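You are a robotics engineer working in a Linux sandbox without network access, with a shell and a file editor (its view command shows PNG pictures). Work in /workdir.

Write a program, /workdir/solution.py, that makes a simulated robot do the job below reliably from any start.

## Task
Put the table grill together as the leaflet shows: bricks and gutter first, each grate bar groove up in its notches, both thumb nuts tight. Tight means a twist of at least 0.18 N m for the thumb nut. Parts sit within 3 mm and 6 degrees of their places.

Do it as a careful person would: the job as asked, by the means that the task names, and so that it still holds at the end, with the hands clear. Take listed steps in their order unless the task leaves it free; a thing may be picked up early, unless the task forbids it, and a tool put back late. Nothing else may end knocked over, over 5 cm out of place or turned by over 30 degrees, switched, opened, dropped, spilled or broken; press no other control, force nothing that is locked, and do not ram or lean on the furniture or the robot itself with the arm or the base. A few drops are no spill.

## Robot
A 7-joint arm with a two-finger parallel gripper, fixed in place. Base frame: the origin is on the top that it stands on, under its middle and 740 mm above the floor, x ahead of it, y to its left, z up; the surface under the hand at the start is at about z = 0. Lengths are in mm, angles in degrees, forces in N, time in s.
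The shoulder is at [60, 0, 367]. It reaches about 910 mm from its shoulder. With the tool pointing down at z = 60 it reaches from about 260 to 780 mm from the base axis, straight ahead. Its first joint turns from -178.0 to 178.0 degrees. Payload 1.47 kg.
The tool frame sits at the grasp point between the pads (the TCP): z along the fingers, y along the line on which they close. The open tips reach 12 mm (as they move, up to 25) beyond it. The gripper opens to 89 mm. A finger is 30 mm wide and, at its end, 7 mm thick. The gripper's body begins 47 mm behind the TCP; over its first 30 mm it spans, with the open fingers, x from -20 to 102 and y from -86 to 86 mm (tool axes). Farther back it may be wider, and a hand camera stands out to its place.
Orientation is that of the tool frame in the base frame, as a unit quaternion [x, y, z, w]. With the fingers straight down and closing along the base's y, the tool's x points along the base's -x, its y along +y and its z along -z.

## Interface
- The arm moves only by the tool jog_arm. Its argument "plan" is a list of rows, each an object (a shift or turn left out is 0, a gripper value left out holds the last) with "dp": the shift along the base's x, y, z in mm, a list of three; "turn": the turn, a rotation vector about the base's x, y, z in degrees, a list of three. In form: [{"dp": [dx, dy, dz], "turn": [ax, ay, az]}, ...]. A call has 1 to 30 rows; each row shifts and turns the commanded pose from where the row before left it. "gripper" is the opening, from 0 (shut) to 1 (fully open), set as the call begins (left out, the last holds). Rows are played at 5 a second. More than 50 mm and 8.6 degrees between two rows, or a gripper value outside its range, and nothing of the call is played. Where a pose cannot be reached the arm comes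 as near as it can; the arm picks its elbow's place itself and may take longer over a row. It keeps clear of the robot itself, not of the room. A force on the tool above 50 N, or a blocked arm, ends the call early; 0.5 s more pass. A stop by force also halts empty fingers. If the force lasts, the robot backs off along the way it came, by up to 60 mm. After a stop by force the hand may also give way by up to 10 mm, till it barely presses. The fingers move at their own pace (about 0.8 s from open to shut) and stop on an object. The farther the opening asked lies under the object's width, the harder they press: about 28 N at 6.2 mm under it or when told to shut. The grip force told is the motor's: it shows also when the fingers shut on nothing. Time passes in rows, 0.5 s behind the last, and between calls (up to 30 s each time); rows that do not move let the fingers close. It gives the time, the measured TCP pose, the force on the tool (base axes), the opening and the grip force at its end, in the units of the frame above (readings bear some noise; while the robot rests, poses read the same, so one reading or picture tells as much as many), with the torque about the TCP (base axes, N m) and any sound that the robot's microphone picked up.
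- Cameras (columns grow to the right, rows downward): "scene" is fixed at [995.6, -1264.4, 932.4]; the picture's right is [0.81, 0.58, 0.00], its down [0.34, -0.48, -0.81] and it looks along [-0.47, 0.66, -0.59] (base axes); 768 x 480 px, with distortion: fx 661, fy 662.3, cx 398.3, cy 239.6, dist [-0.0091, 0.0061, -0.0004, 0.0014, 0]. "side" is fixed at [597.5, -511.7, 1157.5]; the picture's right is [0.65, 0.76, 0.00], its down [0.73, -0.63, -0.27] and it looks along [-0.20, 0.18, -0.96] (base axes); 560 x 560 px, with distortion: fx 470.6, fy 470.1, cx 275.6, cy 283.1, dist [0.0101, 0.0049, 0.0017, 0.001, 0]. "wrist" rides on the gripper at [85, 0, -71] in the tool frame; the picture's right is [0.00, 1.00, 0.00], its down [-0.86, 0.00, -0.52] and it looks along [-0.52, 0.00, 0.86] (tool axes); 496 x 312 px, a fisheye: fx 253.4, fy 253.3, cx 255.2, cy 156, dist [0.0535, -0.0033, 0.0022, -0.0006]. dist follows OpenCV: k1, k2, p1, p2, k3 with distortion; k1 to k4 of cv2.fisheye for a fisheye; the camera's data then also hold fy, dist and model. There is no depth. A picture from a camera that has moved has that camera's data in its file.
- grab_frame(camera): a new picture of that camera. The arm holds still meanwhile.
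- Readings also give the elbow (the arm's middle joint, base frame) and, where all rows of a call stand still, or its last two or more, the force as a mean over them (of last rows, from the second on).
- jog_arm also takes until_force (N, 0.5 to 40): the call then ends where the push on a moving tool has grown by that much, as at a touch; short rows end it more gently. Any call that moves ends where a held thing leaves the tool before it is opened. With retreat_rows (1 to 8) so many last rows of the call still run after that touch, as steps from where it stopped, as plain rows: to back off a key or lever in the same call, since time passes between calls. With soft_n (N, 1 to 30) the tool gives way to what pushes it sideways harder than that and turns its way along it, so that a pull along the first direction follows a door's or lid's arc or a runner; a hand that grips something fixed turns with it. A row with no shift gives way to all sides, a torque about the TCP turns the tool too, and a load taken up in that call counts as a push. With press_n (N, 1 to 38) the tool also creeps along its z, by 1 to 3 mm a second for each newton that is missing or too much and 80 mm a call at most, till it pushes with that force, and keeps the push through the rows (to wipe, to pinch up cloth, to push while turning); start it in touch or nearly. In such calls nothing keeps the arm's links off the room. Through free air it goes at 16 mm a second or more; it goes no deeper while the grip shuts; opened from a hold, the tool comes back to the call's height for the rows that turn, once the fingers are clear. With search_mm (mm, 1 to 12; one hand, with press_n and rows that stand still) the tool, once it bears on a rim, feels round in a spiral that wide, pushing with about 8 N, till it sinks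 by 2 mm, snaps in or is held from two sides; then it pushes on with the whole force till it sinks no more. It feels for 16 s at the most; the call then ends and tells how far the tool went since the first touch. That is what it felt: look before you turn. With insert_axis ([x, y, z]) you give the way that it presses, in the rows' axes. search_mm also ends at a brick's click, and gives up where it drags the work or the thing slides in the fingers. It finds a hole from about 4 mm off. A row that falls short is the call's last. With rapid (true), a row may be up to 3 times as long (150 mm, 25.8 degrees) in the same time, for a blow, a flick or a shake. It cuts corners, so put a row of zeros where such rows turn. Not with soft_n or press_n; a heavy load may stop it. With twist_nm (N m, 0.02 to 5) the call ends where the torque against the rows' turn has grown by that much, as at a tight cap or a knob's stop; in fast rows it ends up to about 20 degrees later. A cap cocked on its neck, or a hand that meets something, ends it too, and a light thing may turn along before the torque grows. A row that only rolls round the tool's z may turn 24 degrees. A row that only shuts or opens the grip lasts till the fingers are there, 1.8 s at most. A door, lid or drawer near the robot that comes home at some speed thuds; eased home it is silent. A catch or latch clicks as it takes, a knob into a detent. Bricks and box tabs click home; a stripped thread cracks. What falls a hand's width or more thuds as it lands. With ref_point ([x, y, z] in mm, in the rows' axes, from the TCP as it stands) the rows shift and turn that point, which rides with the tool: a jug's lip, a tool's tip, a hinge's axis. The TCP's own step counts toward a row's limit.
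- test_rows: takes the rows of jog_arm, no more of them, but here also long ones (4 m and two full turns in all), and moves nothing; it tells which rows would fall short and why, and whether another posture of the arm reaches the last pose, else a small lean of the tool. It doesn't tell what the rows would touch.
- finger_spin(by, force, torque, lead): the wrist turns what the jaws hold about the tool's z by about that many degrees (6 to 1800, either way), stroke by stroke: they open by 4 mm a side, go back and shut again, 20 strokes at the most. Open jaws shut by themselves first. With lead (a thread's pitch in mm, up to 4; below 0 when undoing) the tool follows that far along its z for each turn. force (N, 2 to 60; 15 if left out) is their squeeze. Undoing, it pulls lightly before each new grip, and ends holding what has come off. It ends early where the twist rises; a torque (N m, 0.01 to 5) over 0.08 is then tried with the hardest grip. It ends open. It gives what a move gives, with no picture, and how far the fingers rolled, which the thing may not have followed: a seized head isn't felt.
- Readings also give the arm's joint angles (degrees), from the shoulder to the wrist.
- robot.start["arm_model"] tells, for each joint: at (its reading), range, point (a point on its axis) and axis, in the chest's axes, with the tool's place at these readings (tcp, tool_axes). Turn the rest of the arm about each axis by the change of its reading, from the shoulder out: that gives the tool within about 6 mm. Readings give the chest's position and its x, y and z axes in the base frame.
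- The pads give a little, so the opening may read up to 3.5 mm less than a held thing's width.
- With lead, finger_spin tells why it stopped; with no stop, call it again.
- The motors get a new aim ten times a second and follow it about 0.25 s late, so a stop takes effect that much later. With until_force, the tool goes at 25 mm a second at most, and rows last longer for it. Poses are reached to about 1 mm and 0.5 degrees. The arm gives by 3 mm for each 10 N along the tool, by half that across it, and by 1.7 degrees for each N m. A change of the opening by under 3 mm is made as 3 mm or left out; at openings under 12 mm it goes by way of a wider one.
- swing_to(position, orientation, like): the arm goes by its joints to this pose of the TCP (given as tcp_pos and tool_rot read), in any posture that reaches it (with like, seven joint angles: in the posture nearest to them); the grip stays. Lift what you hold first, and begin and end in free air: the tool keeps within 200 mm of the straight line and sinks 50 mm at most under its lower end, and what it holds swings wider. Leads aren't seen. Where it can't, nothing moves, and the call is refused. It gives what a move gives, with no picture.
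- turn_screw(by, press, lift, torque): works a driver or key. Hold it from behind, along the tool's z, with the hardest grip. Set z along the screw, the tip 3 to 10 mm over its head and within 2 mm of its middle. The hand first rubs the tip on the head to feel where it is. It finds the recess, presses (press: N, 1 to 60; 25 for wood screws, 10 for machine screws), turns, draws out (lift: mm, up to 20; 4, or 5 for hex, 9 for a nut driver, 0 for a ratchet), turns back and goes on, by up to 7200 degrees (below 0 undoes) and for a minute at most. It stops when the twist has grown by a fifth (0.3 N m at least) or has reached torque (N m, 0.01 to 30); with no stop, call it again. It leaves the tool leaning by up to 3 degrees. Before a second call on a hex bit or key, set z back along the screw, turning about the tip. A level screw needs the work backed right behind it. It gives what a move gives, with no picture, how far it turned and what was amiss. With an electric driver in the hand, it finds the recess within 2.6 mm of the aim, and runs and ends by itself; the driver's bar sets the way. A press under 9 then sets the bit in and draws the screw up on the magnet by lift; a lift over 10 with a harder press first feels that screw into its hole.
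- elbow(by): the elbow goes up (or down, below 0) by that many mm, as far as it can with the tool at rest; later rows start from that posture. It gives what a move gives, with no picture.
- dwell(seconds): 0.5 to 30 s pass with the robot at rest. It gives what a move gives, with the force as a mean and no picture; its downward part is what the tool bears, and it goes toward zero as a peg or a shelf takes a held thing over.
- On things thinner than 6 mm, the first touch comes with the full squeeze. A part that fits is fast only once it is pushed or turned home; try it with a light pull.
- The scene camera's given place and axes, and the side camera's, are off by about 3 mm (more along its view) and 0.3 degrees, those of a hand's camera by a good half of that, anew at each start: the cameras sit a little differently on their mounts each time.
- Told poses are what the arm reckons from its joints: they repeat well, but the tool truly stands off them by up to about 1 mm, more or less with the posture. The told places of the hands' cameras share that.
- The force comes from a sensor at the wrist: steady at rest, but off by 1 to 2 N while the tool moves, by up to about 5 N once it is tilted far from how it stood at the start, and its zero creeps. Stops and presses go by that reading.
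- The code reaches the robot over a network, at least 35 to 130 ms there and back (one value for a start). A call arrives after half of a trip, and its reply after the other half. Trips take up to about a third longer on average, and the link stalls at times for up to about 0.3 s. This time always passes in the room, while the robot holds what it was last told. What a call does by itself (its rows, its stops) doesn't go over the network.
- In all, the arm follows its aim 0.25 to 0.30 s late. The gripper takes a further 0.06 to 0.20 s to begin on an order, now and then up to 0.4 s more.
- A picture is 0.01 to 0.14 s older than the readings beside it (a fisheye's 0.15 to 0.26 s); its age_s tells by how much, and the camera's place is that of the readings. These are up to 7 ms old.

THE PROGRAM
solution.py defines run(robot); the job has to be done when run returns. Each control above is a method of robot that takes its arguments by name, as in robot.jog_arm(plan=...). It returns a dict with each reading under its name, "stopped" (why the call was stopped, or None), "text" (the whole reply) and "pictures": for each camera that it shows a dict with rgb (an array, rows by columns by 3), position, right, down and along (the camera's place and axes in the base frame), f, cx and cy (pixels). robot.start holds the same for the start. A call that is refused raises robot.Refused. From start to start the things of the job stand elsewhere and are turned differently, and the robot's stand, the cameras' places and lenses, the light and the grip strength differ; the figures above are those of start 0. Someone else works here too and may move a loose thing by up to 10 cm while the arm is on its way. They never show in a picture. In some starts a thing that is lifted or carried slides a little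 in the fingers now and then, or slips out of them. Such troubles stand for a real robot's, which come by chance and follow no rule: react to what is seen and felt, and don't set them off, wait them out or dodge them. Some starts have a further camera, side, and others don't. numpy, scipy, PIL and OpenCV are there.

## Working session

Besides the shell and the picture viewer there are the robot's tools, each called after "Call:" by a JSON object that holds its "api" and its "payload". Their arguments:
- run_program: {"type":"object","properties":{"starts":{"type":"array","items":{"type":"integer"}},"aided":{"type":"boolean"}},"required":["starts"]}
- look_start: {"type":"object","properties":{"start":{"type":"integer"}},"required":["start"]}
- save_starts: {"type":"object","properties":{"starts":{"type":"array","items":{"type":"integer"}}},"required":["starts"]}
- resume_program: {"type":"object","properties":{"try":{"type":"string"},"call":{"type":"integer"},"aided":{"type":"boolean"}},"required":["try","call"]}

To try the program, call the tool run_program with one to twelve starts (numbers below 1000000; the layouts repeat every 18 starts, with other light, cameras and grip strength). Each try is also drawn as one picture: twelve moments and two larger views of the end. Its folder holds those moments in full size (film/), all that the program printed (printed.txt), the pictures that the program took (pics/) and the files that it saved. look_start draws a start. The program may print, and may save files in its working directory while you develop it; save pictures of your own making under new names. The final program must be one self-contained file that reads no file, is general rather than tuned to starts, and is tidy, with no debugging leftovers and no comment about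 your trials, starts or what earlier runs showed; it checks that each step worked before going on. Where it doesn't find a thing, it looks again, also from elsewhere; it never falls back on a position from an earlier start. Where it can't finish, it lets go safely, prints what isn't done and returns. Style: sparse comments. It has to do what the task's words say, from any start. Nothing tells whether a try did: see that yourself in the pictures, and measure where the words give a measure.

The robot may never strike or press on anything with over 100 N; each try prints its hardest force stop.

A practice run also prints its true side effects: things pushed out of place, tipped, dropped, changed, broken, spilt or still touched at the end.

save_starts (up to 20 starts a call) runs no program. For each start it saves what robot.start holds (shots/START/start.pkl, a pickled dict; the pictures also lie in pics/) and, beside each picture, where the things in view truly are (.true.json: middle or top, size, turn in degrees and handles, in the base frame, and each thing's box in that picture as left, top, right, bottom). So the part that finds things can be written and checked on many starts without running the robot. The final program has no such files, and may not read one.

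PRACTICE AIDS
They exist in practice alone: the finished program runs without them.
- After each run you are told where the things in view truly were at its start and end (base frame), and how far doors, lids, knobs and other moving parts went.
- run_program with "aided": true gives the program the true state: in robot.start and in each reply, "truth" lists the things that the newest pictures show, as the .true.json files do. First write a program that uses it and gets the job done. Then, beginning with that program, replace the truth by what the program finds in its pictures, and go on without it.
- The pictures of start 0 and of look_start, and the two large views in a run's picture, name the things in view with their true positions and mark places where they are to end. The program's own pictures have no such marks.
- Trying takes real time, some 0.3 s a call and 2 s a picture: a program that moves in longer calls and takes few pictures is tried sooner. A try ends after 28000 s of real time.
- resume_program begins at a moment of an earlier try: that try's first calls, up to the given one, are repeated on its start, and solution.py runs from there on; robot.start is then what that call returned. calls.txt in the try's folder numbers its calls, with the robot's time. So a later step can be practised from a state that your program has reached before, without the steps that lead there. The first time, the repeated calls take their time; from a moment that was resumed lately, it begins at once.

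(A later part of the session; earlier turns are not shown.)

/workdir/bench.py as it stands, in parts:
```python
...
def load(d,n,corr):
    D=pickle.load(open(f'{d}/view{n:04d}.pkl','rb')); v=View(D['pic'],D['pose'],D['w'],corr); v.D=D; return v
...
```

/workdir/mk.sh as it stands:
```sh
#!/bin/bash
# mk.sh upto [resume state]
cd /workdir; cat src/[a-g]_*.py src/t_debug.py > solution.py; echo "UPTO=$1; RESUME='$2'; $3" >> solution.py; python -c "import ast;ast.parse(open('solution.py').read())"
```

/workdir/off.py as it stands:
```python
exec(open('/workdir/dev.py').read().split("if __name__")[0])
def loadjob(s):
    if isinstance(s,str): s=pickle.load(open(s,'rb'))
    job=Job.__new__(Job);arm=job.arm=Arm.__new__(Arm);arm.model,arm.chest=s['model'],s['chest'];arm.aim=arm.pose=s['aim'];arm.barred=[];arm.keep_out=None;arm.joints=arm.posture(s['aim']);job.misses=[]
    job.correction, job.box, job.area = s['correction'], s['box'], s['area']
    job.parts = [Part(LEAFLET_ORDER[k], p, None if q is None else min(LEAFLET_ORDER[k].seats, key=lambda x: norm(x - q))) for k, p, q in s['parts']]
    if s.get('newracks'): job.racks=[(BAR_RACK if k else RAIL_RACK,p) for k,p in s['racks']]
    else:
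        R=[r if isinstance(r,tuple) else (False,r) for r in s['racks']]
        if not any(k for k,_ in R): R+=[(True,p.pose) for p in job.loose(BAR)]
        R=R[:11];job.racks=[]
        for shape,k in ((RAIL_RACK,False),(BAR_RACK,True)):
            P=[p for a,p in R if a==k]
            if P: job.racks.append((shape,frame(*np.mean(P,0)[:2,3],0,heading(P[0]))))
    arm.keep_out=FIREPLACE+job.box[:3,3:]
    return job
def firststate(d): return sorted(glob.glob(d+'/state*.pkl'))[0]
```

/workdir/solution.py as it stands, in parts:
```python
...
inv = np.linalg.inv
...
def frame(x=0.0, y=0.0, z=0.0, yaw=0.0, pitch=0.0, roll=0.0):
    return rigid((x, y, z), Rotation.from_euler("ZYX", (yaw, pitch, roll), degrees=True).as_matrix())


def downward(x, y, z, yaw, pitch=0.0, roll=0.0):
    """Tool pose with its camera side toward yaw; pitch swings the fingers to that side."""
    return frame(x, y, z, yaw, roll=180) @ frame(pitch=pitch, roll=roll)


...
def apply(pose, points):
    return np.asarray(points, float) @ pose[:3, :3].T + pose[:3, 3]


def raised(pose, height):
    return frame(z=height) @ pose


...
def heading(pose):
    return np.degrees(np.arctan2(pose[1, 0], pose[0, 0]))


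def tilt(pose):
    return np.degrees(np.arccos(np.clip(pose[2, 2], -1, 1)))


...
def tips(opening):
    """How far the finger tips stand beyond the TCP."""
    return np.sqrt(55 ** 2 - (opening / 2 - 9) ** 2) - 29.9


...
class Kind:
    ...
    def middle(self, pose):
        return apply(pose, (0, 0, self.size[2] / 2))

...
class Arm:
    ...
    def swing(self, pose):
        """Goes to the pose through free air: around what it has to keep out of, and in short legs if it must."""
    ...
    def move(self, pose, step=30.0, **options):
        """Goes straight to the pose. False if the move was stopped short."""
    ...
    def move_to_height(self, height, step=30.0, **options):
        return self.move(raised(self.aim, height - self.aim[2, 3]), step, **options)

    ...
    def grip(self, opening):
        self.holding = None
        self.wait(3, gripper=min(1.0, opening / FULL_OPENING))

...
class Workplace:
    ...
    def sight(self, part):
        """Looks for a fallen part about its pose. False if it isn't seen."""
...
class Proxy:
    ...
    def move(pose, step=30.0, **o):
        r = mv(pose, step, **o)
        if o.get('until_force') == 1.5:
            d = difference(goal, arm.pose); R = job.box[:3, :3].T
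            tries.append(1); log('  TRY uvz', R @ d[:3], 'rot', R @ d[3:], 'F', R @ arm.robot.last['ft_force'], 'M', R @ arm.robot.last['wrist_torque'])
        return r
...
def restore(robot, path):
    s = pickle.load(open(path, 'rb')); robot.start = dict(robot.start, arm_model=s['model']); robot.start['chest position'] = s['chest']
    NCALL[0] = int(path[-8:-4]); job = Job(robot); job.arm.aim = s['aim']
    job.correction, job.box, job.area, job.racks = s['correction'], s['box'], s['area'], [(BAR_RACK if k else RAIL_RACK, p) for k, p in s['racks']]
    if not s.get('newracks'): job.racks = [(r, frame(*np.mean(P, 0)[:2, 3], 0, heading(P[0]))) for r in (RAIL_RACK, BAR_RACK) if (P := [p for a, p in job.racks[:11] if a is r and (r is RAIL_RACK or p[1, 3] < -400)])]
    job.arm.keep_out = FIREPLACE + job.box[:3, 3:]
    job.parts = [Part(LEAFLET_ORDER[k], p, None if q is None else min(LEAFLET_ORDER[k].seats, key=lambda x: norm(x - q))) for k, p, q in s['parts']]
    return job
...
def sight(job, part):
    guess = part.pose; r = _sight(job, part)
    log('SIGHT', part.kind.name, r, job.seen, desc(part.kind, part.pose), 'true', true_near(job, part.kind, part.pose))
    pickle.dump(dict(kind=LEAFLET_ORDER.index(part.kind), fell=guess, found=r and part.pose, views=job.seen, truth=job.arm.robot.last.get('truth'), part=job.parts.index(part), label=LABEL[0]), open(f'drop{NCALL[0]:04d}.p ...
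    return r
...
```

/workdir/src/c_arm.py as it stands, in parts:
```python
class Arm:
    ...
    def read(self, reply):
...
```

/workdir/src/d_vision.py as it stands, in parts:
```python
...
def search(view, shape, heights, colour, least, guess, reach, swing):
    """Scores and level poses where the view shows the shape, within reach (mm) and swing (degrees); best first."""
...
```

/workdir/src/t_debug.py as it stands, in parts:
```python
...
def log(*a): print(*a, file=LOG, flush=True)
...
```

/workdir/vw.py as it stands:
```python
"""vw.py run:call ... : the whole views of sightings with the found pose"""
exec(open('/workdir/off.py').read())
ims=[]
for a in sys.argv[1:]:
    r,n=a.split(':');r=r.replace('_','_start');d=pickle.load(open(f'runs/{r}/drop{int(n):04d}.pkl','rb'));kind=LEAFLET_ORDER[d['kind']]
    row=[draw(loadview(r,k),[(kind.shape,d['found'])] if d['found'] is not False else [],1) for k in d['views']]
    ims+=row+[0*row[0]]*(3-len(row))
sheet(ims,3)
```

```bash
cd /workdir; awk '/^FELL 62/,0' runs/050_start95/log.txt | grep -v "settle\|discover\|LOOK" | cut -c1-175 | grep -v "swing_to\|jog_arm 2 {} " | head -90; rm -f v/a.png; ls runs/050_start95/drop*; python vw.py 050_95:$(ls runs/050_start95/drop* | head -1 | sed 's/.*drop0*//;s/.pkl//') 050_95:$(ls runs/050_start95/drop* | tail -1 | sed 's/.*drop0*//;s/.pkl//')
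```

```text
FELL 62 firebrick from [ 283. -392.  156.]
    #63 t=110.5 jog_arm 3 {'gripper': 0.13513513513513514} p=[283.2, -390.5, 193.2] w=12.0/0.0 F=[0.6, -0.2, -0.2] M=[0.04, 0.08, 0.0] 
SIGHT firebrick True [66, 69, 72] [ 331.2 -394.9   46.2] h -104 tilt 3 y_z -0.04 true None
    #73 t=140.4 jog_arm 3 {'gripper': 0.13513513513513514} p=[278.6, -446.8, 232.8] w=12.0/0.1 F=[0.0, 0.0, 0.1] M=[0.0, -0.01, 0.01] 
SIGHT firebrick True [76, 79, 82] [ 331.1 -394.9   45.7] h -104 tilt 3 y_z -0.05 true None
SETTLED False False
  plan firebrick None
  plan firebrick None
  plan firebrick None
    #83 t=164.1 jog_arm 3 {'gripper': 0.0} p=[326.7, -450.4, 204.3] w=0.0/22.4 F=[0.0, 0.2, 0.0] M=[-0.02, 0.0, 0.01] 
    #85 t=170.1 jog_arm 19 {'until_force': 8} p=[332.3, -395.2, 109.9] w=0.0/23.1 F=[-0.2, -0.3, 0.0] M=[0.05, -0.03, 0.01] 
    #86 t=176.7 jog_arm 30 {'until_force': 1.5} p=[331.8, -395.3, 85.4] w=0.0/22.9 F=[0.6, 0.0, 0.1] M=[0.0, 0.08, 0.0] 
    #87 t=178.8 jog_arm 25 {'until_force': 1.5} p=[332.0, -395.4, 81.7] w=0.0/22.9 F=[0.2, 0.1, 0.7] M=[0.01, 0.03, 0.01] stopped in row 8: the force on the tool changed by as
    #88 t=180.2 jog_arm 4 {} p=[332.0, -395.5, 81.6] w=0.0/23.1 F=[-1.7, 2.0, 7.4] M=[0.2, 0.06, 0.04] 
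    #89 t=181.8 jog_arm 5 {'until_force': 10} p=[324.3, -395.9, 80.7] w=0.0/22.6 F=[2.5, -0.5, 3.8] M=[-0.12, 0.02, 0.03] 
    #90 t=182.5 jog_arm 1 {} p=[321.8, -394.8, 83.5] w=0.0/22.9 F=[0.3, -0.2, 0.1] M=[0.04, 0.05, -0.01] 
    #91 t=184.2 jog_arm 22 {'until_force': 1.5} p=[322.1, -395.3, 81.1] w=0.0/22.5 F=[0.0, 0.4, -0.1] M=[-0.07, -0.01, 0.01] stopped in row 5: the force on the tool changed by
    #92 t=185.6 jog_arm 4 {} p=[322.6, -395.8, 80.8] w=0.0/22.4 F=[-1.0, 2.5, 6.4] M=[-0.1, 0.06, 0.0] 
    #93 t=187.2 jog_arm 5 {'until_force': 10} p=[316.3, -396.3, 81.2] w=0.0/22.1 F=[4.1, 1.5, 6.6] M=[0.13, 0.0, -0.02] 
    #94 t=187.9 jog_arm 1 {} p=[311.8, -394.6, 82.9] w=0.0/22.7 F=[0.5, 0.1, -0.2] M=[-0.01, 0.08, 0.01] 
    #95 t=189.2 jog_arm 21 {'until_force': 1.5} p=[312.2, -394.9, 82.5] w=0.0/23.0 F=[0.6, -0.1, 0.6] M=[0.05, 0.09, 0.0] stopped in row 3: the force on the tool changed by as
    #96 t=190.5 jog_arm 4 {} p=[312.3, -395.1, 82.2] w=0.0/22.8 F=[-1.0, 2.9, 7.1] M=[0.0, 0.14, -0.05] 
    #97 t=192.1 jog_arm 5 {'until_force': 10} p=[304.1, -394.9, 81.7] w=0.0/22.6 F=[1.4, 1.4, 4.1] M=[0.12, -0.03, 0.0] 
    #98 t=192.9 jog_arm 1 {} p=[301.6, -395.1, 84.5] w=0.0/23.0 F=[0.2, 0.1, -0.3] M=[-0.02, 0.03, 0.01] 
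    #99 t=194.6 jog_arm 5 {} p=[302.1, -395.8, 135.5] w=0.0/22.0 F=[0.3, 0.3, -0.3] M=[-0.04, 0.04, 0.01] 
    #100 t=195.8 jog_arm 3 {} p=[332.2, -395.1, 203.3] w=0.0/22.5 F=[0.4, 0.1, -0.4] M=[0.0, 0.05, 0.01] 
SHOVE firebrick [ 331.51 -395.24   81.05] [-30.   0.]
    #101 t=197.4 jog_arm 3 {'gripper': 0.13513513513513514} p=[332.3, -395.4, 203.4] w=12.0/0.0 F=[0.5, 0.2, -0.3] M=[-0.03, 0.07, 0.01] 
SIGHT firebrick True [104, 107, 110] [ 323.9 -395.6   44.1] h -98 tilt 10 y_z -0.18 true None
SETTLED False False
  plan firebrick None
  plan firebrick None
  plan firebrick None
    #111 t=229.7 jog_arm 3 {'gripper': 0.0} p=[316.9, -448.3, 204.0] w=0.0/22.3 F=[0.4, -0.1, -0.3] M=[0.05, 0.06, 0.03] 
    #113 t=235.9 jog_arm 20 {'until_force': 8} p=[326.8, -395.6, 109.4] w=0.0/23.1 F=[0.4, -0.3, -0.3] M=[0.04, 0.05, 0.01] 
    #114 t=242.5 jog_arm 30 {'until_force': 1.5} p=[326.3, -395.5, 85.3] w=0.0/23.0 F=[0.3, -0.3, 0.2] M=[0.04, 0.04, 0.01] 
    #115 t=245.1 jog_arm 25 {'until_force': 1.5} p=[326.9, -395.9, 80.0] w=0.0/23.1 F=[0.5, 0.3, -0.2] M=[-0.04, 0.08, 0.01] stopped in row 10: the force on the tool changed b
    #116 t=246.4 jog_arm 4 {} p=[327.2, -396.1, 79.9] w=0.0/22.7 F=[0.6, 2.1, 6.1] M=[-0.03, 0.08, -0.01] 
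    #117 t=248.0 jog_arm 5 {'until_force': 10} p=[320.6, -395.8, 81.3] w=0.0/21.8 F=[3.8, 2.5, 8.4] M=[0.1, -0.06, 0.02] 
    #118 t=248.8 jog_arm 1 {} p=[316.2, -395.8, 81.9] w=0.0/23.0 F=[0.3, 0.1, 0.0] M=[0.0, 0.04, 0.01] 
    #119 t=250.0 jog_arm 22 {'until_force': 1.5} p=[316.3, -396.2, 81.7] w=0.0/22.7 F=[-0.1, 0.1, 0.3] M=[0.0, -0.02, 0.0] stopped in row 3: the force on the tool changed by a
    #120 t=251.4 jog_arm 4 {} p=[316.6, -396.3, 81.5] w=0.0/23.1 F=[-0.6, 1.7, 5.7] M=[-0.05, 0.07, -0.01] 
    #121 t=253.3 jog_arm 5 {'until_force': 10} p=[309.9, -396.2, 81.7] w=0.0/22.3 F=[-0.3, 0.3, 1.7] M=[0.04, -0.05, -0.01] stopped in row 5: the force on the tool changed by 
    #122 t=254.9 jog_arm 5 {} p=[309.3, -396.1, 131.4] w=0.0/22.0 F=[0.1, -0.1, -0.4] M=[0.02, 0.01, 0.01] 
    #123 t=256.1 jog_arm 3 {} p=[325.1, -395.4, 209.0] w=0.0/22.6 F=[0.0, 0.0, -0.4] M=[-0.01, -0.02, 0.0] 
SHOVE firebrick [ 325.87 -395.83   79.28] [-60.   0.]
    #124 t=257.5 jog_arm 3 {'gripper': 0.13513513513513514} p=[325.2, -395.6, 208.9] w=12.0/0.1 F=[0.1, 0.0, -0.6] M=[0.01, 0.01, 0.01] 
SIGHT firebrick True [127, 130, 133] [ 322.5 -395.4   44. ] h -98 tilt 11 y_z -0.19 true None
SETTLED False False
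  plan firebrick None
  plan firebrick None
  plan firebrick None
    #134 t=280.1 jog_arm 3 {'gripper': 0.0} p=[306.4, -450.8, 203.9] w=0.0/23.3 F=[0.2, -0.2, -0.3] M=[0.05, 0.02, 0.03] 
    #136 t=286.1 jog_arm 20 {'until_force': 8} p=[324.8, -395.1, 107.9] w=0.0/22.8 F=[-0.1, 0.3, 0.1] M=[-0.04, -0.02, 0.02] 
    #137 t=292.6 jog_arm 30 {'until_force': 1.5} p=[325.1, -395.8, 84.1] w=0.0/22.9 F=[0.2, 0.1, -0.1] M=[-0.02, 0.03, 0.01] 
    #138 t=294.8 jog_arm 25 {'until_force': 1.5} p=[324.9, -395.5, 80.2] w=0.0/22.8 F=[-0.2, -0.3, 0.3] M=[0.05, -0.05, 0.01] stopped in row 8: the force on the tool changed b
    #139 t=296.1 jog_arm 4 {} p=[325.3, -395.7, 80.1] w=0.0/22.8 F=[-1.5, 2.3, 6.9] M=[0.05, 0.04, 0.0] 
    #140 t=298.1 jog_arm 6 {'until_force': 10} p=[318.5, -396.0, 81.4] w=0.0/22.9 F=[0.1, -0.1, 0.6] M=[0.03, 0.05, 0.0] stopped in row 6: the force on the tool changed by as 
    #141 t=299.7 jog_arm 5 {} p=[318.5, -395.3, 131.0] w=0.0/22.4 F=[-0.1, 0.1, 0.0] M=[0.0, -0.02, 0.01] 
    #142 t=300.9 jog_arm 3 {} p=[324.5, -395.6, 210.9] w=0.0/22.5 F=[-0.2, 0.0, -0.4] M=[0.01, -0.03, 0.02] 
SHOVE firebrick [ 324.56 -395.6    79.18] [-45.   0.]
    #143 t=302.5 jog_arm 3 {'gripper': 0.13513513513513514} p=[324.7, -395.4, 211.0] w=12.0/0.1 F=[0.0, 0.1, 0.0] M=[0.0, -0.01, 0.01] 
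SIGHT firebrick True [146, 149, 152] [ 322.9 -395.5   44.4] h -98 tilt 11 y_z -0.19 true None
SETTLED False False
    #153 t=323.1 jog_arm 3 {'gripper': 0.0} p=[314.7, -450.4, 204.5] w=0.0/22.9 F=[0.0, -0.2, 0.2] M=[0.02, -0.01, 0.01] 
    #155 t=329.0 jog_arm 20 {'until_force': 8} p=[324.8, -395.6, 109.4] w=0.0/22.7 F=[0.1, 0.2, -0.1] M=[-0.01, 0.01, 0.01] 
    #156 t=335.6 jog_arm 30 {'until_force': 1.5} p=[324.7, -395.9, 86.1] w=0.0/22.3 F=[0.3, -0.3, 0.1] M=[0.06, 0.03, 0.02] 
    #157 t=338.2 jog_arm 25 {'until_force': 1.5} p=[324.6, -396.2, 80.2] w=0.0/22.3 F=[0.2, 0.2, 0.5] M=[0.02, 0.03, 0.02] stopped in row 10: the force on the tool changed by 
    #158 t=339.6 jog_arm 4 {} p=[324.9, -396.5, 80.0] w=0.0/22.6 F=[-0.7, 1.3, 5.9] M=[-0.03, 0.04, 0.0] 
    #159 t=341.1 jog_arm 5 {'until_force': 10} p=[320.7, -396.0, 81.2] w=0.0/22.2 F=[4.2, 2.7, 9.3] M=[0.15, -0.07, -0.03] 
    #160 t=341.9 jog_arm 1 {} p=[315.3, -395.6, 82.1] w=0.0/22.6 F=[-0.1, -0.5, -0.2] M=[0.08, -0.03, 0.01] 
    #161 t=343.2 jog_arm 22 {'until_force': 1.5} p=[315.6, -395.7, 81.9] w=0.0/23.3 F=[0.0, -0.1, 0.2] M=[0.06, -0.02, 0.01] stopped in row 4: the force on the tool changed by
    #162 t=344.6 jog_arm 4 {} p=[315.8, -396.2, 81.7] w=0.0/22.7 F=[-1.0, 1.3, 5.9] M=[-0.01, 0.0, 0.0] 
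    #163 t=346.2 jog_arm 5 {'until_force': 10} p=[308.6, -395.7, 81.6] w=0.0/22.3 F=[1.8, 2.7, 6.7] M=[0.1, -0.13, 0.01] 
    #164 t=347.0 jog_arm 1 {} p=[305.8, -396.1, 84.0] w=0.0/22.6 F=[0.0, 0.3, 0.2] M=[-0.03, -0.02, 0.0] 
    #165 t=348.1 jog_arm 24 {'until_force': 1.5} p=[306.5, -395.8, 83.8] w=0.0/22.7 F=[-0.3, 0.4, 0.6] M=[-0.01, -0.05, 0.01] stopped in row 3: the force on the tool changed b
    #166 t=349.5 jog_arm 4 {} p=[305.7, -395.5, 81.2] w=0.0/21.8 F=[-0.1, -0.4, 2.2] M=[0.08, 0.03, 0.04] 
    #167 t=351.1 jog_arm 5 {'until_force': 10} p=[296.3, -395.8, 80.4] w=0.0/22.7 F=[0.0, -0.6, 1.2] M=[0.08, 0.0, 0.02] 
    #168 t=351.9 jog_arm 1 {} p=[296.2, -395.4, 85.4] w=0.0/22.8 F=[0.1, -0.2, 0.1] M=[0.05, 0.01, 0.01] 
    #169 t=353.7 jog_arm 26 {'until_force': 1.5} p=[296.2, -395.5, 83.9] w=0.0/23.3 F=[0.4, -0.2, -0.2] M=[0.03, 0.05, 0.01] stopped in row 6: the force on the tool changed by
    #170 t=355.1 jog_arm 4 {} p=[295.8, -395.7, 82.9] w=0.0/22.9 F=[-1.4, 1.7, 4.3] M=[0.06, 0.03, 0.03] 
    #171 t=356.6 jog_arm 5 {'until_force': 10} p=[287.1, -395.8, 80.2] w=0.0/22.5 F=[0.1, -0.5, 0.0] M=[0.09, 0.0, 0.01] 
    #172 t=357.4 jog_arm 1 {} p=[286.7, -395.6, 86.4] w=0.0/23.2 F=[0.1, -0.3, 0.1] M=[0.05, 0.0, 0.0] 
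    #173 t=363.4 jog_arm 27 {'until_force': 1.5} p=[286.8, -396.0, 65.1] w=0.0/22.7 F=[0.3, -0.3, 0.3] M=[0.05, 0.07, 0.0] 
    #174 t=365.0 jog_arm 5 {} p=[286.7, -395.6, 115.2] w=0.0/22.5 F=[0.4, -0.3, -0.1] M=[0.05, 0.06, 0.01] 
    #175 t=366.4 jog_arm 4 {} p=[324.8, -395.3, 205.7] w=0.0/22.9 F=[-0.2, 0.0, 0.1] M=[-0.01, -0.05, 0.0] 
SHOVE firebrick [ 325.   -395.73   79.52] [-75.   0.]
    #176 t=367.8 jog_arm 3 {'gripper': 0.13513513513513514} p=[324.2, -395.6, 205.4] w=12.0/0.0 F=[0.0, -0.2, -0.1] M=[0.04, -0.02, 0.01] 
SIGHT firebrick True [179, 182, 185] [ 327.2 -395.5   43.6] h -95 tilt 10 y_z -0.17 true None
    #186 t=396.7 jog_arm 3 {'gripper': 0.13513513513513514} p=[278.1, -450.9, 203.9] w=12.0/0.0 F=[0.5, -0.3, 0.1] M=[0.04, 0.07, 0.04] 
runs/050_start95/drop0072.pkl
runs/050_start95/drop0082.pkl
runs/050_start95/drop0110.pkl
runs/050_start95/drop0133.pkl
runs/050_start95/drop0152.pkl
runs/050_start95/drop0185.pkl
runs/050_start95/drop0195.pkl
runs/050_start95/drop0214.pkl
runs/050_start95/drop0233.pkl
runs/050_start95/drop0243.pkl
runs/050_start95/drop0253.pkl
runs/050_start95/drop0285.pkl
runs/050_start95/drop0295.pkl
runs/050_start95/drop0323.pkl
runs/050_start95/drop0333.pkl
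runs/050_start95/drop0357.pkl
runs/050_start95/drop0390.pkl
runs/050_start95/drop0400.pkl
runs/050_start95/drop0419.pkl
runs/050_start95/drop0447.pkl
runs/050_start95/drop0457.pkl
runs/050_start95/drop0476.pkl
runs/050_start95/drop0495.pkl
```

View /workdir/v/a.png

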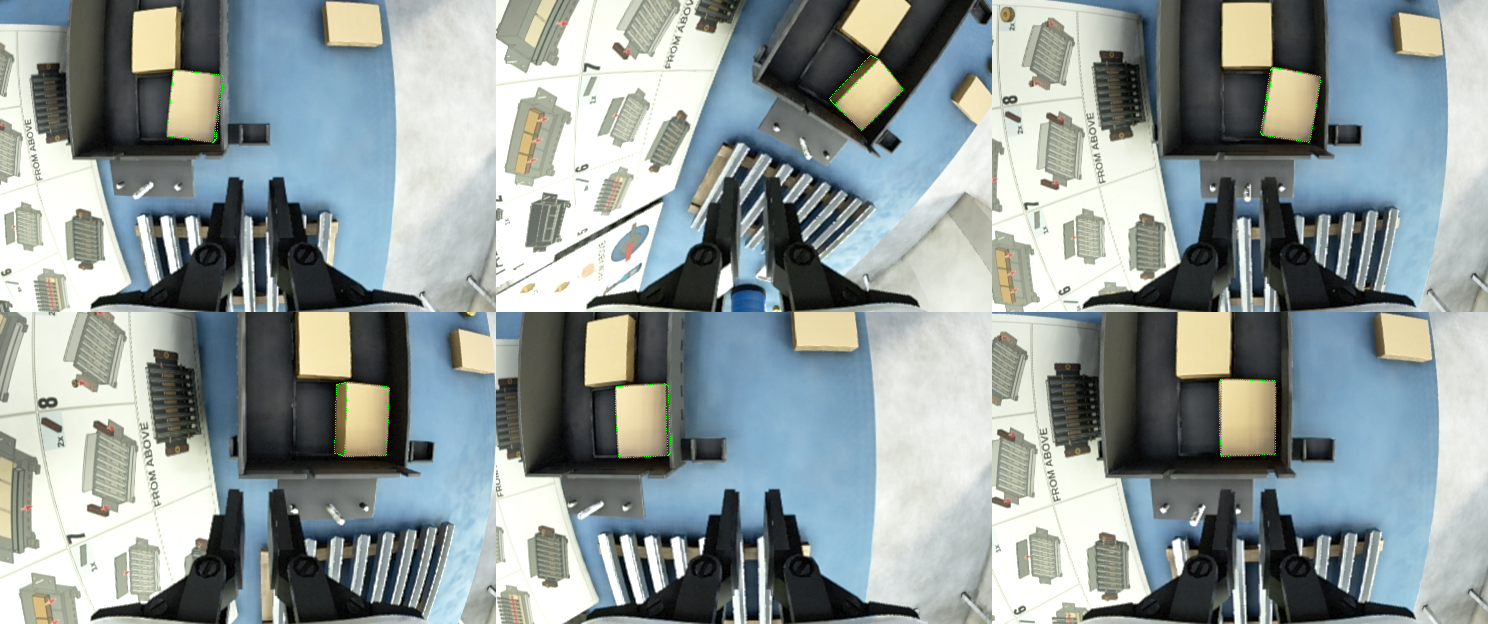

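```bash
cd /workdir; awk '/^FELL 570/,0' runs/050_start91/log.txt | grep "SIGHT\|SHOVE\|DRAWN" | cut -c1-175 | head -12; grep -B12 "^FELL 570" runs/050_start91/log.txt | cut -c1-170 | grep "#"; rm -f v/a.png;  python vw.py $(ls runs/050_start91/drop* | sed 's/.*drop0*//;s/.pkl//' | awk '$1>570{print "050_91:"$1}' | sed -n '1p;3p;5p')
```

```text
SIGHT wind shield True [574, 577, 580] [273.2  37.9  23.4] h -25 tilt 95 y_z -1.00 true None
SIGHT wind shield True [584, 587, 590] [274.8  37.6  25.9] h -25 tilt 99 y_z -0.99 true None
SHOVE wind shield [275.    38.17  54.25] [15.  0.]
SIGHT wind shield True [608, 611, 614] [290.1  38.7  25.5] h -24 tilt 99 y_z -0.99 true None
SHOVE wind shield [290.3   39.32  53.75] [ 0. 15.]
SIGHT wind shield False [632, 635, 638] [290.1  53.7  25.5] h -24 tilt 99 y_z -0.99 true None
SIGHT wind shield False [642, 645, 648] [420.1  53.7  25.5] h -24 tilt 99 y_z -0.99 true None
SIGHT wind shield True [652, 655, 658] [289.8  62.   35.7] h 168 tilt 95 y_z -1.00 true None
SIGHT wind shield False [662, 665, 668] [289.8  62.   35.7] h 168 tilt 95 y_z -1.00 true None
SIGHT wind shield False [672] [225.1 166.3  25.5] h -24 tilt 99 y_z -0.99 true None
SIGHT wind shield False [676] [160.1  53.7  25.5] h -24 tilt 99 y_z -0.99 true None
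SIGHT wind shield False [680, 683, 686] [225.1 -58.9  25.5] h -24 tilt 99 y_z -0.99 true None
    #564 t=1041.6 jog_arm 25 {'until_force': 8} p=[287.3, 19.5, 132.0] w=23.7/0.1 F=[0.6, -0.5, 0.3] M=[0.07, 0.11, -0.03] J=[ -1 -22   9 177   8  24  12] 
    #565 t=1042.6 jog_arm 2 {} p=[287.5, 19.3, 131.8] w=23.7/0.0 F=[-0.1, -0.4, 0.3] M=[0.06, 0.0, -0.02] J=[ -1 -22   9 177   8  24  12] 
    #567 t=1045.6 jog_arm 11 {'until_force': 5} p=[287.5, 19.2, 102.3] w=23.7/0.0 F=[0.2, -0.6, 0.3] M=[0.07, 0.05, -0.03] J=[ -2 -11   9 177   8  13  12] 
    #568 t=1047.3 jog_arm 3 {'gripper': 0.0} p=[287.5, 19.2, 102.3] w=8.0/22.8 F=[0.3, -0.5, 0.3] M=[0.02, 0.02, 0.01] J=[ -2 -11   9 177   8  13  12] 
    #569 t=1048.5 jog_arm 3 {} p=[287.2, 19.8, 126.3] w=8.0/23.2 F=[0.3, -0.5, -1.7] M=[0.06, 0.06, -0.03] J=[ -1 -20   9 177   8  22  12] 
    #570 t=1050.2 jog_arm 5 {} p=[302.8, 19.2, 241.8] w=0.0/18.9 F=[-0.2, 0.0, 0.1] M=[-0.02, 0.01, -0.03] J=[ -2 -42   0 167  10  56   5] stopped in row 5: the held thin
```

View /workdir/v/a.png

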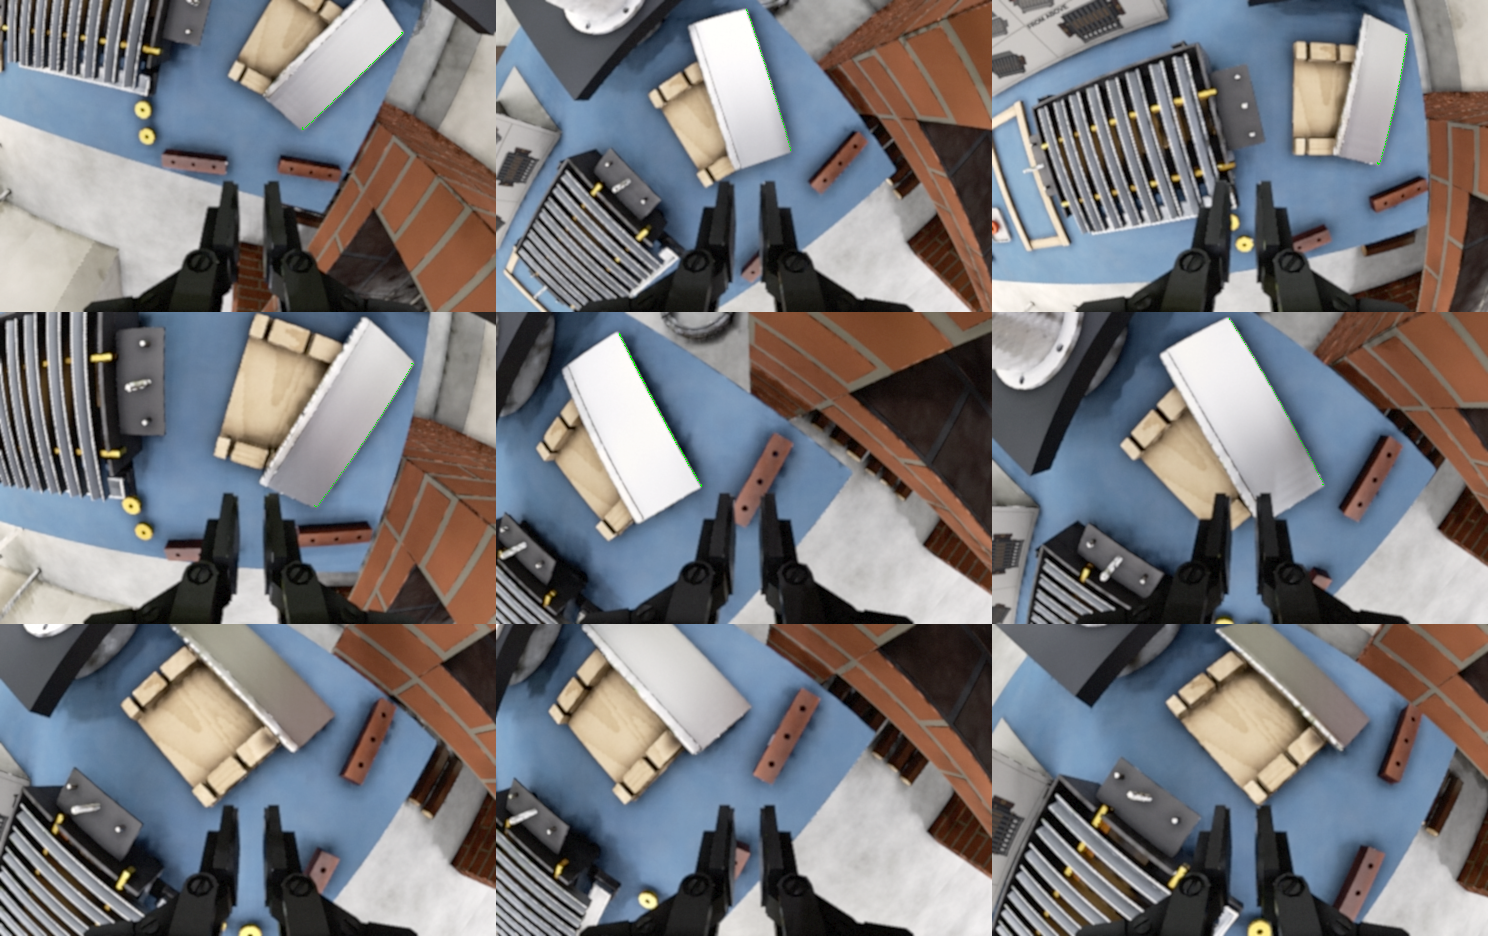

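```bash
cd /workdir; cat src/d_wfallen.py
```

```text
EDGES = np.array([pair for pair in itertools.combinations(range(8), 2) if pair[0] ^ pair[1] in (1, 2, 4)])


class Overview:
    """A view's features cast on a level plane, without the edges that the known things explain."""

    HEIGHT, CELLS = 40, np.array([190, 190])

    def __init__(self, view, centre, half, colour, things):
        self.eye, self.centre, self.half = view.camera[:3, 3], centre, half
        self.layers = plan_view(view, centre, self.HEIGHT, self.CELLS, colour)
        self.layers[..., 2] -= cv2.GaussianBlur(self.layers[..., 2], None, self.half[1:].max() * 2 / CELL)
        known = np.zeros_like(self.layers)
        for shape, pose in things:
            if shape.edges is not None:
                points = apply(pose, shape.edges[:, :3])
                seen = view.shows(points, things)
                starts, ends = (self.cast(points + k * shape.edges[:, 3:] @ pose[:3, :3].T)[seen] for k in (-1.5, 1.5))
                for start, end in zip(starts, ends):
                    twice = complex(np.exp(2j * np.arctan2(*(end - start)[::-1])))
                    cv2.line(known, start.round().astype(int), end.round().astype(int), (twice.real, twice.imag, 0), 3)
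        self.layers -= known * np.maximum((known * self.layers).sum(2, keepdims=True), 0)

    def cast(self, points):
        rays = points - self.eye
        spots = self.eye[:2] + rays[..., :2] * (self.HEIGHT - self.eye[2]) / np.minimum(rays[..., 2:], -20)
        return ((spots - self.centre) / CELL + self.CELLS).astype(np.float32)

    def along(self, starts, ends, count):
        """The mean features along lines."""
        shares = ((np.arange(count) + 0.5) / count).astype(np.float32)
        return sum(cv2.remap(self.layers, starts + share * (ends - starts), None, cv2.INTER_LINEAR)
                   for share in shares) / count

    def support(self, poses):
        """How well the view shows the part's bounding box with its middle at each of these poses."""
        turns, middles = poses[:, :3, :3], poses[:, None, :3, 3]
        corners = self.cast(CORNERS * self.half @ turns.transpose(0, 2, 1) + middles)
        eye, faces = (self.eye - middles) @ turns, CORNERS[EDGES].sum(1) / 2
        seen = (eye * faces > self.half).any(2)
        score = 0
        for edges, count, weight in ((faces[:, 0] == 0, 8, 0.6), (faces[:, 0] != 0, 2, 0.4)):
            starts, ends = corners[:, EDGES[edges, 0]], corners[:, EDGES[edges, 1]]
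            cos, sin, _ = self.along(starts, ends, count).transpose(2, 0, 1)
            x, y = (ends - starts).transpose(2, 0, 1)
            length = np.hypot(x, y) * seen[:, edges] + 1e-3
            match = (cos * (x * x - y * y) + 2 * sin * x * y) / (x * x + y * y + 1)
            score += weight * (match * length).sum(1) / length.sum(1)
        inner = (corners + corners.reshape(-1, 2, 4, 2).mean(2).repeat(4, 1)) / 2
        return score + 0.7 * self.along(inner[:, :4], inner[:, 4:], 5)[..., 2].mean(1)


class Relief:
    """The heights of the known things around a spot, spread a little sideways."""

    CELLS = 200

    def __init__(self, centre, things):
        self.centre, heights = centre, np.zeros((2 * self.CELLS, 2 * self.CELLS), np.float32)
        boxes = [apply(pose, list(itertools.product(*box))) for shape, pose in things for box in shape.solid]
        for corners in sorted(boxes, key=lambda corners: corners[:, 2].max()):
            cv2.fillConvexPoly(heights, hull(self.cast(corners)), corners[:, 2].max())
        self.heights = cv2.dilate(heights, np.ones((7, 7)))

    def cast(self, points):
        return ((points[..., :2] - self.centre) / CELL + self.CELLS).astype(np.float32)

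    def hover(self, poses, half):
        """For boxes with their middles at these poses, how far the less supported half is from resting on something."""
        count = int(half[0] / 12) + 1
        spine = np.array(list(itertools.product(np.linspace(-1, 1, 2 * count + 1), (-1, 1), (-1, 1)))) * half
        points = spine.astype(np.float32) @ poses[:, :3, :3].transpose(0, 2, 1) + poses[:, None, :3, 3]
        gaps = points[..., 2] - cv2.remap(self.heights, self.cast(points), None, cv2.INTER_NEAREST)
        upended = np.abs(poses[:, 2, 0]) * half[0] > half[0] - half[1:].min()
        return np.where(upended, gaps.min(1), np.maximum(gaps[:, :-4 * count].min(1), gaps[:, 4 * count:].min(1)))


def contrast(views, shape, pose, things, least):
    """How clearly the views show the shape's edges, from 0 to 1; None if less than a share of them is in sight."""
    traces = Traces.joined(view.traces(shape, pose, things, 1.2) for view in views)
    if traces and len(traces.points) > least * len(shape.edges):
        offset, weight = traces.nearest(1.2)
        return np.mean(np.sqrt(weight) * np.exp(-offset ** 2))
    return None


def hollowness(views, kind, pose, things):
    """Above 0 if the views show the part's top darker in its hollows than at both rims; below 0 if it is flat."""
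    _, width, height = kind.size
    y, x = np.meshgrid(np.linspace(-1, 1, 21) * (width / 2 + 1), kind.hollows)
    points, dips = apply(pose, np.dstack([x, y, np.full_like(x, height)])), []
    for view in views:
        _, aside, above = apply(inv(pose), view.camera[:3, 3])
        if above > abs(aside):
            grey = view.sample(view.image, view.project(points)).sum(2)[view.shows(points[:, 10], things)] + 30
            dips.extend(np.minimum(grey[:, :6].max(1), grey[:, -6:].max(1)) / grey[:, 5:-5].min(1) - 1)
    return np.clip(10 * np.percentile(dips, 40) - 0.9, -0.5, 0.5) if dips else 0


class Sighting:
    """Finds a fallen part, in any attitude, in views from several sides of where it is guessed to be."""

    def __init__(self, views, kind, guess, things):
        self.views, self.kind, self.things = views, kind, things
        self.half = (kind.size - (0, 0, kind.teeth)) / 2
        self.middle = frame(z=self.half[2])
        self.guess, self.spot = guess @ self.middle, kind.middle(guess)[:2]
        self.overviews = [Overview(view, self.spot, self.half, kind.colour, things) for view in views]
        self.relief = Relief(self.spot, things)
        self.random = np.random.default_rng(0)

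    def scatter(self, count):
        """Random poses for the part's middle."""
        chance = np.array([np.exp(-size[2] / 25) for _, size in self.kind.lies])
        lies = np.array([lie[:3, :3].T for lie, _ in self.kind.lies])
        leaning, random = self.random.random(count) < 0.6, self.random
        angles = np.c_[random.uniform(-180, 180, count), random.normal(0, 18, (count, 2)) * leaning[:, None]]
        stances = random.choice(lies, count, p=chance / chance.sum())
        turns = Rotation.from_euler("ZYX", angles, degrees=True).as_matrix() @ stances
        heights = np.abs(turns[:, 2]) @ self.half + 100 * random.random(count) ** 2
        return rigid(np.c_[self.spot + random.normal(0, 55, (count, 2)), heights], turns)

    def beneath(self, count):
        """Random poses for the part's middle if it has come straight down."""
        changes = self.random.normal(size=(count, 6)) * (5, 5, 0, 0, 2, 3)
        changes[:, 3] = self.random.uniform(-180, 180, count) * (self.random.random(count) < 0.5)
        poses = self.guess @ from_vector(changes * (1, 1, 1, 0, 1, 1)) @ from_vector(changes * (0, 0, 0, 1, 0, 0))
        poses[:, 2, 3] -= self.relief.hover(poses, self.half) + self.random.uniform(-3, 20, count)
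        return poses

    def oddity(self, poses):
        """The penalty for poses of the middle in which the part would sink into the table or hang in the air."""
        sunk = np.abs(poses[:, 2, :3]) @ self.half - poses[:, 2, 3]
        return np.maximum(sunk - 1.5, 0) / 20 + 0.3 * ramp(self.relief.hover(poses, self.half), 5, 17)

    def support(self, poses):
        return np.mean([overview.support(poses) for overview in self.overviews], 0) - self.oddity(poses)

    def leaders(self, poses, scores, count):
        """The best poses that differ from one another, and their scores."""
        order = np.argsort(-scores)
        axes = poses[order, :3, 0] * np.sign(poses[order, :1, 0])
        cells = np.c_[poses[order, :3, 3] / 12, axes * self.half[0] / 12].round()
        chosen = order[np.sort(np.unique(cells, axis=0, return_index=True)[1])[:count]]
        return poses[chosen], scores[chosen]

    def discover(self):
        """Scores and poses, clear of the known things, where the views show the part; best first."""
        half = self.half
        spread = np.r_[half[0] / 8 + 2, 4, 4, np.degrees(4 / half[1:].max()), np.full(2, np.degrees(6 / half[0]))]
        batches = (draw(20000) for draw in [self.beneath] + 9 * [self.scatter])
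        poses, scores = map(np.concatenate, zip(*(self.leaders(batch, self.support(batch), 100) for batch in batches)))
        for count in (1000, 500, 300, 200, 150, 100, 60, 40, 30, 20, 20, 20):
            poses, _ = self.leaders(poses, scores, count)
            tries = 12000 // len(poses)
            steps = self.random.normal(size=(len(poses), tries, 6)) * spread * np.linspace(0, 1.2, tries)[:, None]
            tried = poses[:, None] @ from_vector(steps.reshape(-1, 6)).reshape(-1, tries, 4, 4)
            scores = self.support(tried.reshape(-1, 4, 4)).reshape(-1, tries)
            poses, scores = tried[np.arange(len(tried)), scores.argmax(1)], scores.max(1)
        found = []
        for pose, score in zip(*self.leaders(poses, scores, 10)):
            new = all(norm((pose - other)[:3, 3]) > 15 or abs(pose[:3, 0] @ other[:3, 0]) < 0.95 for _, other in found)
            if new and self.overlap(pose @ inv(self.middle)) < 5:
                found.append((score, pose))
        return [(score, pose @ inv(self.middle)) for score, pose in found]

    def overlap(self, pose):
        return -min(gap(self.kind.shape, pose, *thing, 0) for thing in self.things)

    def contrast(self, pose, edges):
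        return contrast(self.views, self.kind.shape.showing(edges), pose, self.things, 0.33)

    def snap(self, pose):
        """Fits the part by its upper edges, as its sides may mirror the table. Returns the pose and its clarity."""
        shape, lever = self.kind.shape, np.maximum(self.half[[1, 0, 0]], 15)
        edges = shape.edges[(shape.edges[:, :3] - self.middle[:3, 3])[:, 1:] @ pose[2, 1:3] > -3.5]
        spread = np.r_[4, 3, 3, np.degrees(3 / lever)]
        pose, _ = refine(self.views, shape.showing(edges), pose, spread, self.things, self.middle)
        on_teeth = self.kind.teeth / 60 * ramp(tilt(pose), 100, 120)
        double = any(other is shape and abs(at[:3, 0] @ pose[:3, 0]) > 0.99
                     and (np.abs(apply(inv(at), self.kind.middle(pose))[:2]) < (self.half[0], 20)).all()
                     for other, at in self.things)
        doubt = self.oddity((pose @ self.middle)[None])[0] + on_teeth + 0.2 * double
        return pose, (self.contrast(pose, edges) or 0) - doubt

    def merit(self, pose, clarity):
        """The clarity of a fit, with what speaks for or against its side being up."""
        kind = self.kind
        marks, blanks = (None if edges is None else self.contrast(pose, edges) for edges in (kind.marks, kind.blanks))
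        clarity += 0.15 if marks is None else marks - (0.4 if blanks is None else blanks)
        return clarity + (hollowness(self.views, kind, pose, self.things) if kind.hollows else 0)

    def settle(self, guess):
        """The pose that fits best from this guess, rolled as the part's marks tell, and its clarity."""
        kind = self.kind
        best, _ = max((self.snap(kind.rolled(guess, angle)) for angle in range(0, 360, 30)), key=lambda fit: fit[1])
        rolls = sorted((kind.rolled(best, angle) for angle in range(0, 360, 90)), key=tilt)
        if kind.teeth:
            rolls = [kind.rolled(best, angle) @ frame(x) for angle in (0, 180) for x in range(-42, 43, 6)]
        return max(map(self.snap, rolls[:2] if kind.reversible else rolls), key=lambda fit: self.merit(*fit))

    def result(self):
        """The part's pose; None if the views don't show it."""
        fits = [(score, *self.settle(pose)) for score, pose in self.discover()[:3]]
        fits = [fit for fit in fits if self.overlap(fit[1]) < 6]
        score, pose, clarity = max(fits, key=lambda fit: fit[0] + 2 * fit[2], default=(0, None, 0))
        return pose if clarity > 0.6 and score + clarity > max(self.kind.merit - 0.55, 1.05) else None


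class NutSighting:
    """Finds a fallen nut by its brass outline and its dark hole."""

    COS, SIN = np.hsplit(circle(0, 0, 1, 16)[:, :2], 2)

    def __init__(self, views, kind, guess, things):
        self.views, self.kind, self.things, self.guess, self.spot = views, kind, things, guess, guess[:2, 3]
        self.layers = [np.dstack([self.brass(view), view.image[..., 1]]) for view in views]
        self.relief = Relief(self.spot, things)
        self.random = np.random.default_rng(0)

    def brass(self, view):
        """Where the picture shows brass, other than a nut that is known."""
        tint = brassy(*cv2.split(view.image + 1)) * view.clear
        for shape, pose in self.things:
            if shape is self.kind.shape:
                cv2.fillConvexPoly(tint, hull(view.project(apply(pose, shape.corners))), 0)
        return tint

    def spots(self):
        """The places where the views agree best on a round patch of brass."""
        steps, tints = np.arange(-270, 271, 3), []
        places = np.stack(np.meshgrid(*(self.spot[:, None] + steps), range(7, 125, 3)), -1).reshape(len(steps), -1, 3)
        for view, layers in zip(self.views, self.layers):
            patches = cv2.GaussianBlur(layers[..., 0], None, 5) - cv2.GaussianBlur(layers[..., 0], None, 16)
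            tints.append(view.sample(patches, view.project(places)))
        hover = places[..., 2] - cv2.remap(self.relief.heights, self.relief.cast(places), None, cv2.INTER_NEAREST)
        scores = np.mean(tints, 0) + np.sort(tints, 0)[-2] - ramp(hover, 15, 25)
        for _ in range(8):
            yield (place := places.reshape(-1, 3)[scores.argmax()])
            scores[norm((places - place) * (1, 1, 0.5), axis=2) < 13] = -1

    def likeness(self, middles, axes):
        scores, middles, axes = [], middles[:, None], axes[:, None]
        for view, layers in zip(self.views, self.layers):
            rays = unit(view.camera[:3, 3] - middles)
            side, facing = unit(np.cross(rays, axes)), (rays * axes).sum(2, keepdims=True)
            outward, flat = (self.COS * side + self.SIN * np.cross(normal, side) for normal in (rays, axes))
            along = (outward * axes).sum(2, keepdims=True)
            rim = middles + 13 * unit(outward - along * axes) + 6 * np.sign(along) * axes
            hole = middles + np.where(facing > 0, 6, -10) * axes
            inside, outside, centre, face = (view.sample(layers, view.project(points)).mean(1) for points in (
                rim - 1.5 * outward, rim + 2.5 * outward, hole + 1.5 * flat, hole + 5.5 * flat))
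            darkness = np.clip(2 * (face - centre)[:, 1] / (face[:, 1] + 30), -0.3, 1) * face[:, 0]
            scores.append((inside - outside)[:, 0] + 0.6 * darkness)
        return np.mean(scores, 0)

    def settle(self, place):
        """The score and the pose of the disc's middle that fit best about a place, with either face as its top."""
        middles, axes = place[None], np.array([[0, 0, 1]])
        for spread in (4, 3, 2, 1.5, 1, 0.6, 0.3):
            middles, axes = (np.repeat(each, 1500 // len(each), 0) for each in (middles, axes))
            middles = middles + self.random.normal(0, spread, middles.shape)
            axes = unit(axes + self.random.normal(0, spread ** 2 / 25 + 0.04, axes.shape))
            scores = self.likeness(middles, axes)
            best = np.argsort(-scores)[:30]
            middles, axes = middles[best], axes[best]
        x, y, z = axes[0]
        return scores.max(), frame(*middles[0], *np.degrees([np.arctan2(y, x), np.arccos(z)]))

    def snap(self, middle, spread=(3, 3, 3, 8, 8, 0)):
        """Fits the nut by its rims. Returns its pose, with x the way it leans, and how well that fits."""
        pose, centre = middle @ frame(z=-10), frame(z=10)
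        edges = np.vstack([self.kind.shape.edges, self.kind.marks])
        rims = self.kind.shape.showing(edges[(edges[:, :3] - (0, 0, 10)) @ pose[2, :3] > -4.5])  # below, it is dark
        for _ in range(2):
            pose, _ = refine(self.views, rims, pose, spread, self.things, centre)
        pose = pose @ frame(yaw=np.degrees(np.arctan2(-pose[2, 1], -pose[2, 0])))
        return pose, contrast(self.views, rims, pose, self.things, 0.15) or 0

    def result(self):
        """The nut's pose; None if the views don't show it. One that has been laid down keeps its side."""
        fits = [(score, middle) for score, middle in map(self.settle, self.spots())
                if all(distance(apply(inv(at), middle[None, :3, 3]), shape.solid)[0] > 2 for shape, at in self.things)]
        score, middle = max(fits, key=lambda fit: fit[0], default=(0, None))
        if score < 0.55:
            return None
        uprightness = 0.3 * self.guess[2, 2] * (self.guess[2, 3] < 30) - 0.06
        fits = (self.snap(guess @ frame(pitch=flip)) for guess in (middle, frame(*middle[:3, 3])) for flip in (0, 180))
        pose, clarity = max(fits, key=lambda fit: fit[1] + uprightness * fit[0][2, 2])
        if score < 0.9 and clarity < 0.68 and middle[2, 3] < 26:
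            on_rim = (frame(*middle[:2, 3], 13, yaw, 90) @ frame(z=z) for yaw in range(0, 360, 20) for z in (-3, 0, 3))
            pose, clarity = max((self.snap(guess, (0.2, 3, 3, 10, 0.2, 0)) for guess in on_rim), key=lambda fit: fit[1])
        return pose if score + clarity > 1.15 else None
```

```bash
cd /workdir; cat > slips.py <<'E'
import re,glob,collections
C=collections.defaultdict(list);n=collections.Counter()
for f in sorted(glob.glob('runs/0*_start*/log.txt')):
    L=open(f).read().split('\n');kind=None
    for i,l in enumerate(L):
        m=re.match(r'  plan (.*?) grip',l)
        if m: kind=m[1]
        if 'HELD True' in l: n[kind]+=1
        if 'left the tool' in l and '#' in l:
            s=next((x for x in L[i:i+400] if x.startswith('SIGHT') and 'True' in x),'')
            m=re.search(r'\] \[(.*?)\] h (\S+) tilt (\S+)',s)
            p=re.search(r'(\w+) \d+ \{.*p=\[(.*?)\]',l)
            C[kind].append(f"{f[5:-8].replace('_start','_')} {p[1][:3]} z{float(p[2].split(',')[2]):.0f}>"+(f"z{float(m[1].split()[2]):.0f} t{m[3]}" if m else '?'))
for k,v in C.items():
    print(k,len(v),'of',n[k]); 
    if k in('wind shield','notched rail','fat gutter','thumb nut'): print('   ',' | '.join(v))
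E
python slips.py
```

```text
firebrick 36 of 397
notched rail 16 of 210
    024_22 jog z69>? | 024_23 jog z160>? | 027_29 swi z211>? | 038_48 jog z45>z2 t89 | 038_48 jog z61>? | 042_10 swi z144>z94 t83 | 042_12 jog z108>z3 t90 | 042_12 swi z186>z64 t94 | 042_12 jog z171>z56 t86 | 042_8 jog z130>z78 t13 | 042_9 jog z81>z3 t90 | 042_9 swi z181>z5 t91 | 042_9 swi z187>z6 t90 | 042_9 jog z71>z6 t91 | 042_9 swi z195>? | 048_89 jog z76>z20 t1
grate bar 39 of 724
handle 15 of 166
fat gutter 6 of 129
    026_22 jog z58>? | 028_33 jog z182>? | 038_51 jog z59>z11 t3 | 038_52 jog z157>z11 t0 | 046_74 jog z58>z11 t0 | 046_78 jog z188>z11 t0
thumb nut 9 of 219
    027_23 swi z183>? | 034_46 jog z34>z24 t81 | 039_59 jog z184>z8 t0 | 040_58 jog z165>z106 t14 | 045_69 jog z34>? | 046_76 jog z53>z15 t24 | 047_76 jog z108>z8 t180 | 047_76 jog z184>z8 t0 | 050_100 jog z168>z8 t0
wind shield 3 of 72
    045_60 jog z131>z52 t3 | 045_68 jog z140>z52 t6 | 050_91 jog z242>z23 t95
```

```bash
cd /workdir; cat > src/x1.py <<'E'
def run(robot):
    robot = Proxy(robot); job = restore(robot, RESUME); arm = job.arm
    part = job.parts[pickle.load(open(RESUME, 'rb'))['fallen']]
    def see(tag):
        job.sight(part); print(tag, apply(inv(job.box), part.kind.middle(part.pose)).round(1), 'tilt %.0f h %.0f' % (tilt(part.pose), heading(inv(job.box) @ part.pose)))
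    see('start')
    for force, pitch, ahead, bearing in ((20, 0, 0, -90), (15, 0, 0, 90), (25, 0, 0, 90), (15, 25, 0, 90), (15, 0, 18, 90)):
        d = job.box[:3, :3] @ apply(frame(yaw=bearing), (1, 0, 0))
        touch = part.kind.middle(part.pose) + (0, 0, 11) + ahead * d
        tool = downward(*touch, heading(job.box) - 180, pitch) @ frame(13 * (pitch > 0), 0, -tips(0))
        arm.grip(0); arm.swing(raised(tool, 120)); arm.move(raised(tool, 8), step=5, until_force=5)
        arm.move_to_height(tool[2, 3] - 10, step=0.8, until_force=1.5)
        for k in range(3): arm.move(frame(*d * 6) @ arm.aim, step=1.5, press_n=force, insert_axis=[0, 0, -1]); arm.aim = arm.pose
        arm.move_to_height(200)
        see((force, pitch, ahead, bearing))
E
./mk.sh 7 /workdir/runs/050_start95/state0062.pkl ''; cat src/x1.py >> solution.py
```

```text
(no output)
```

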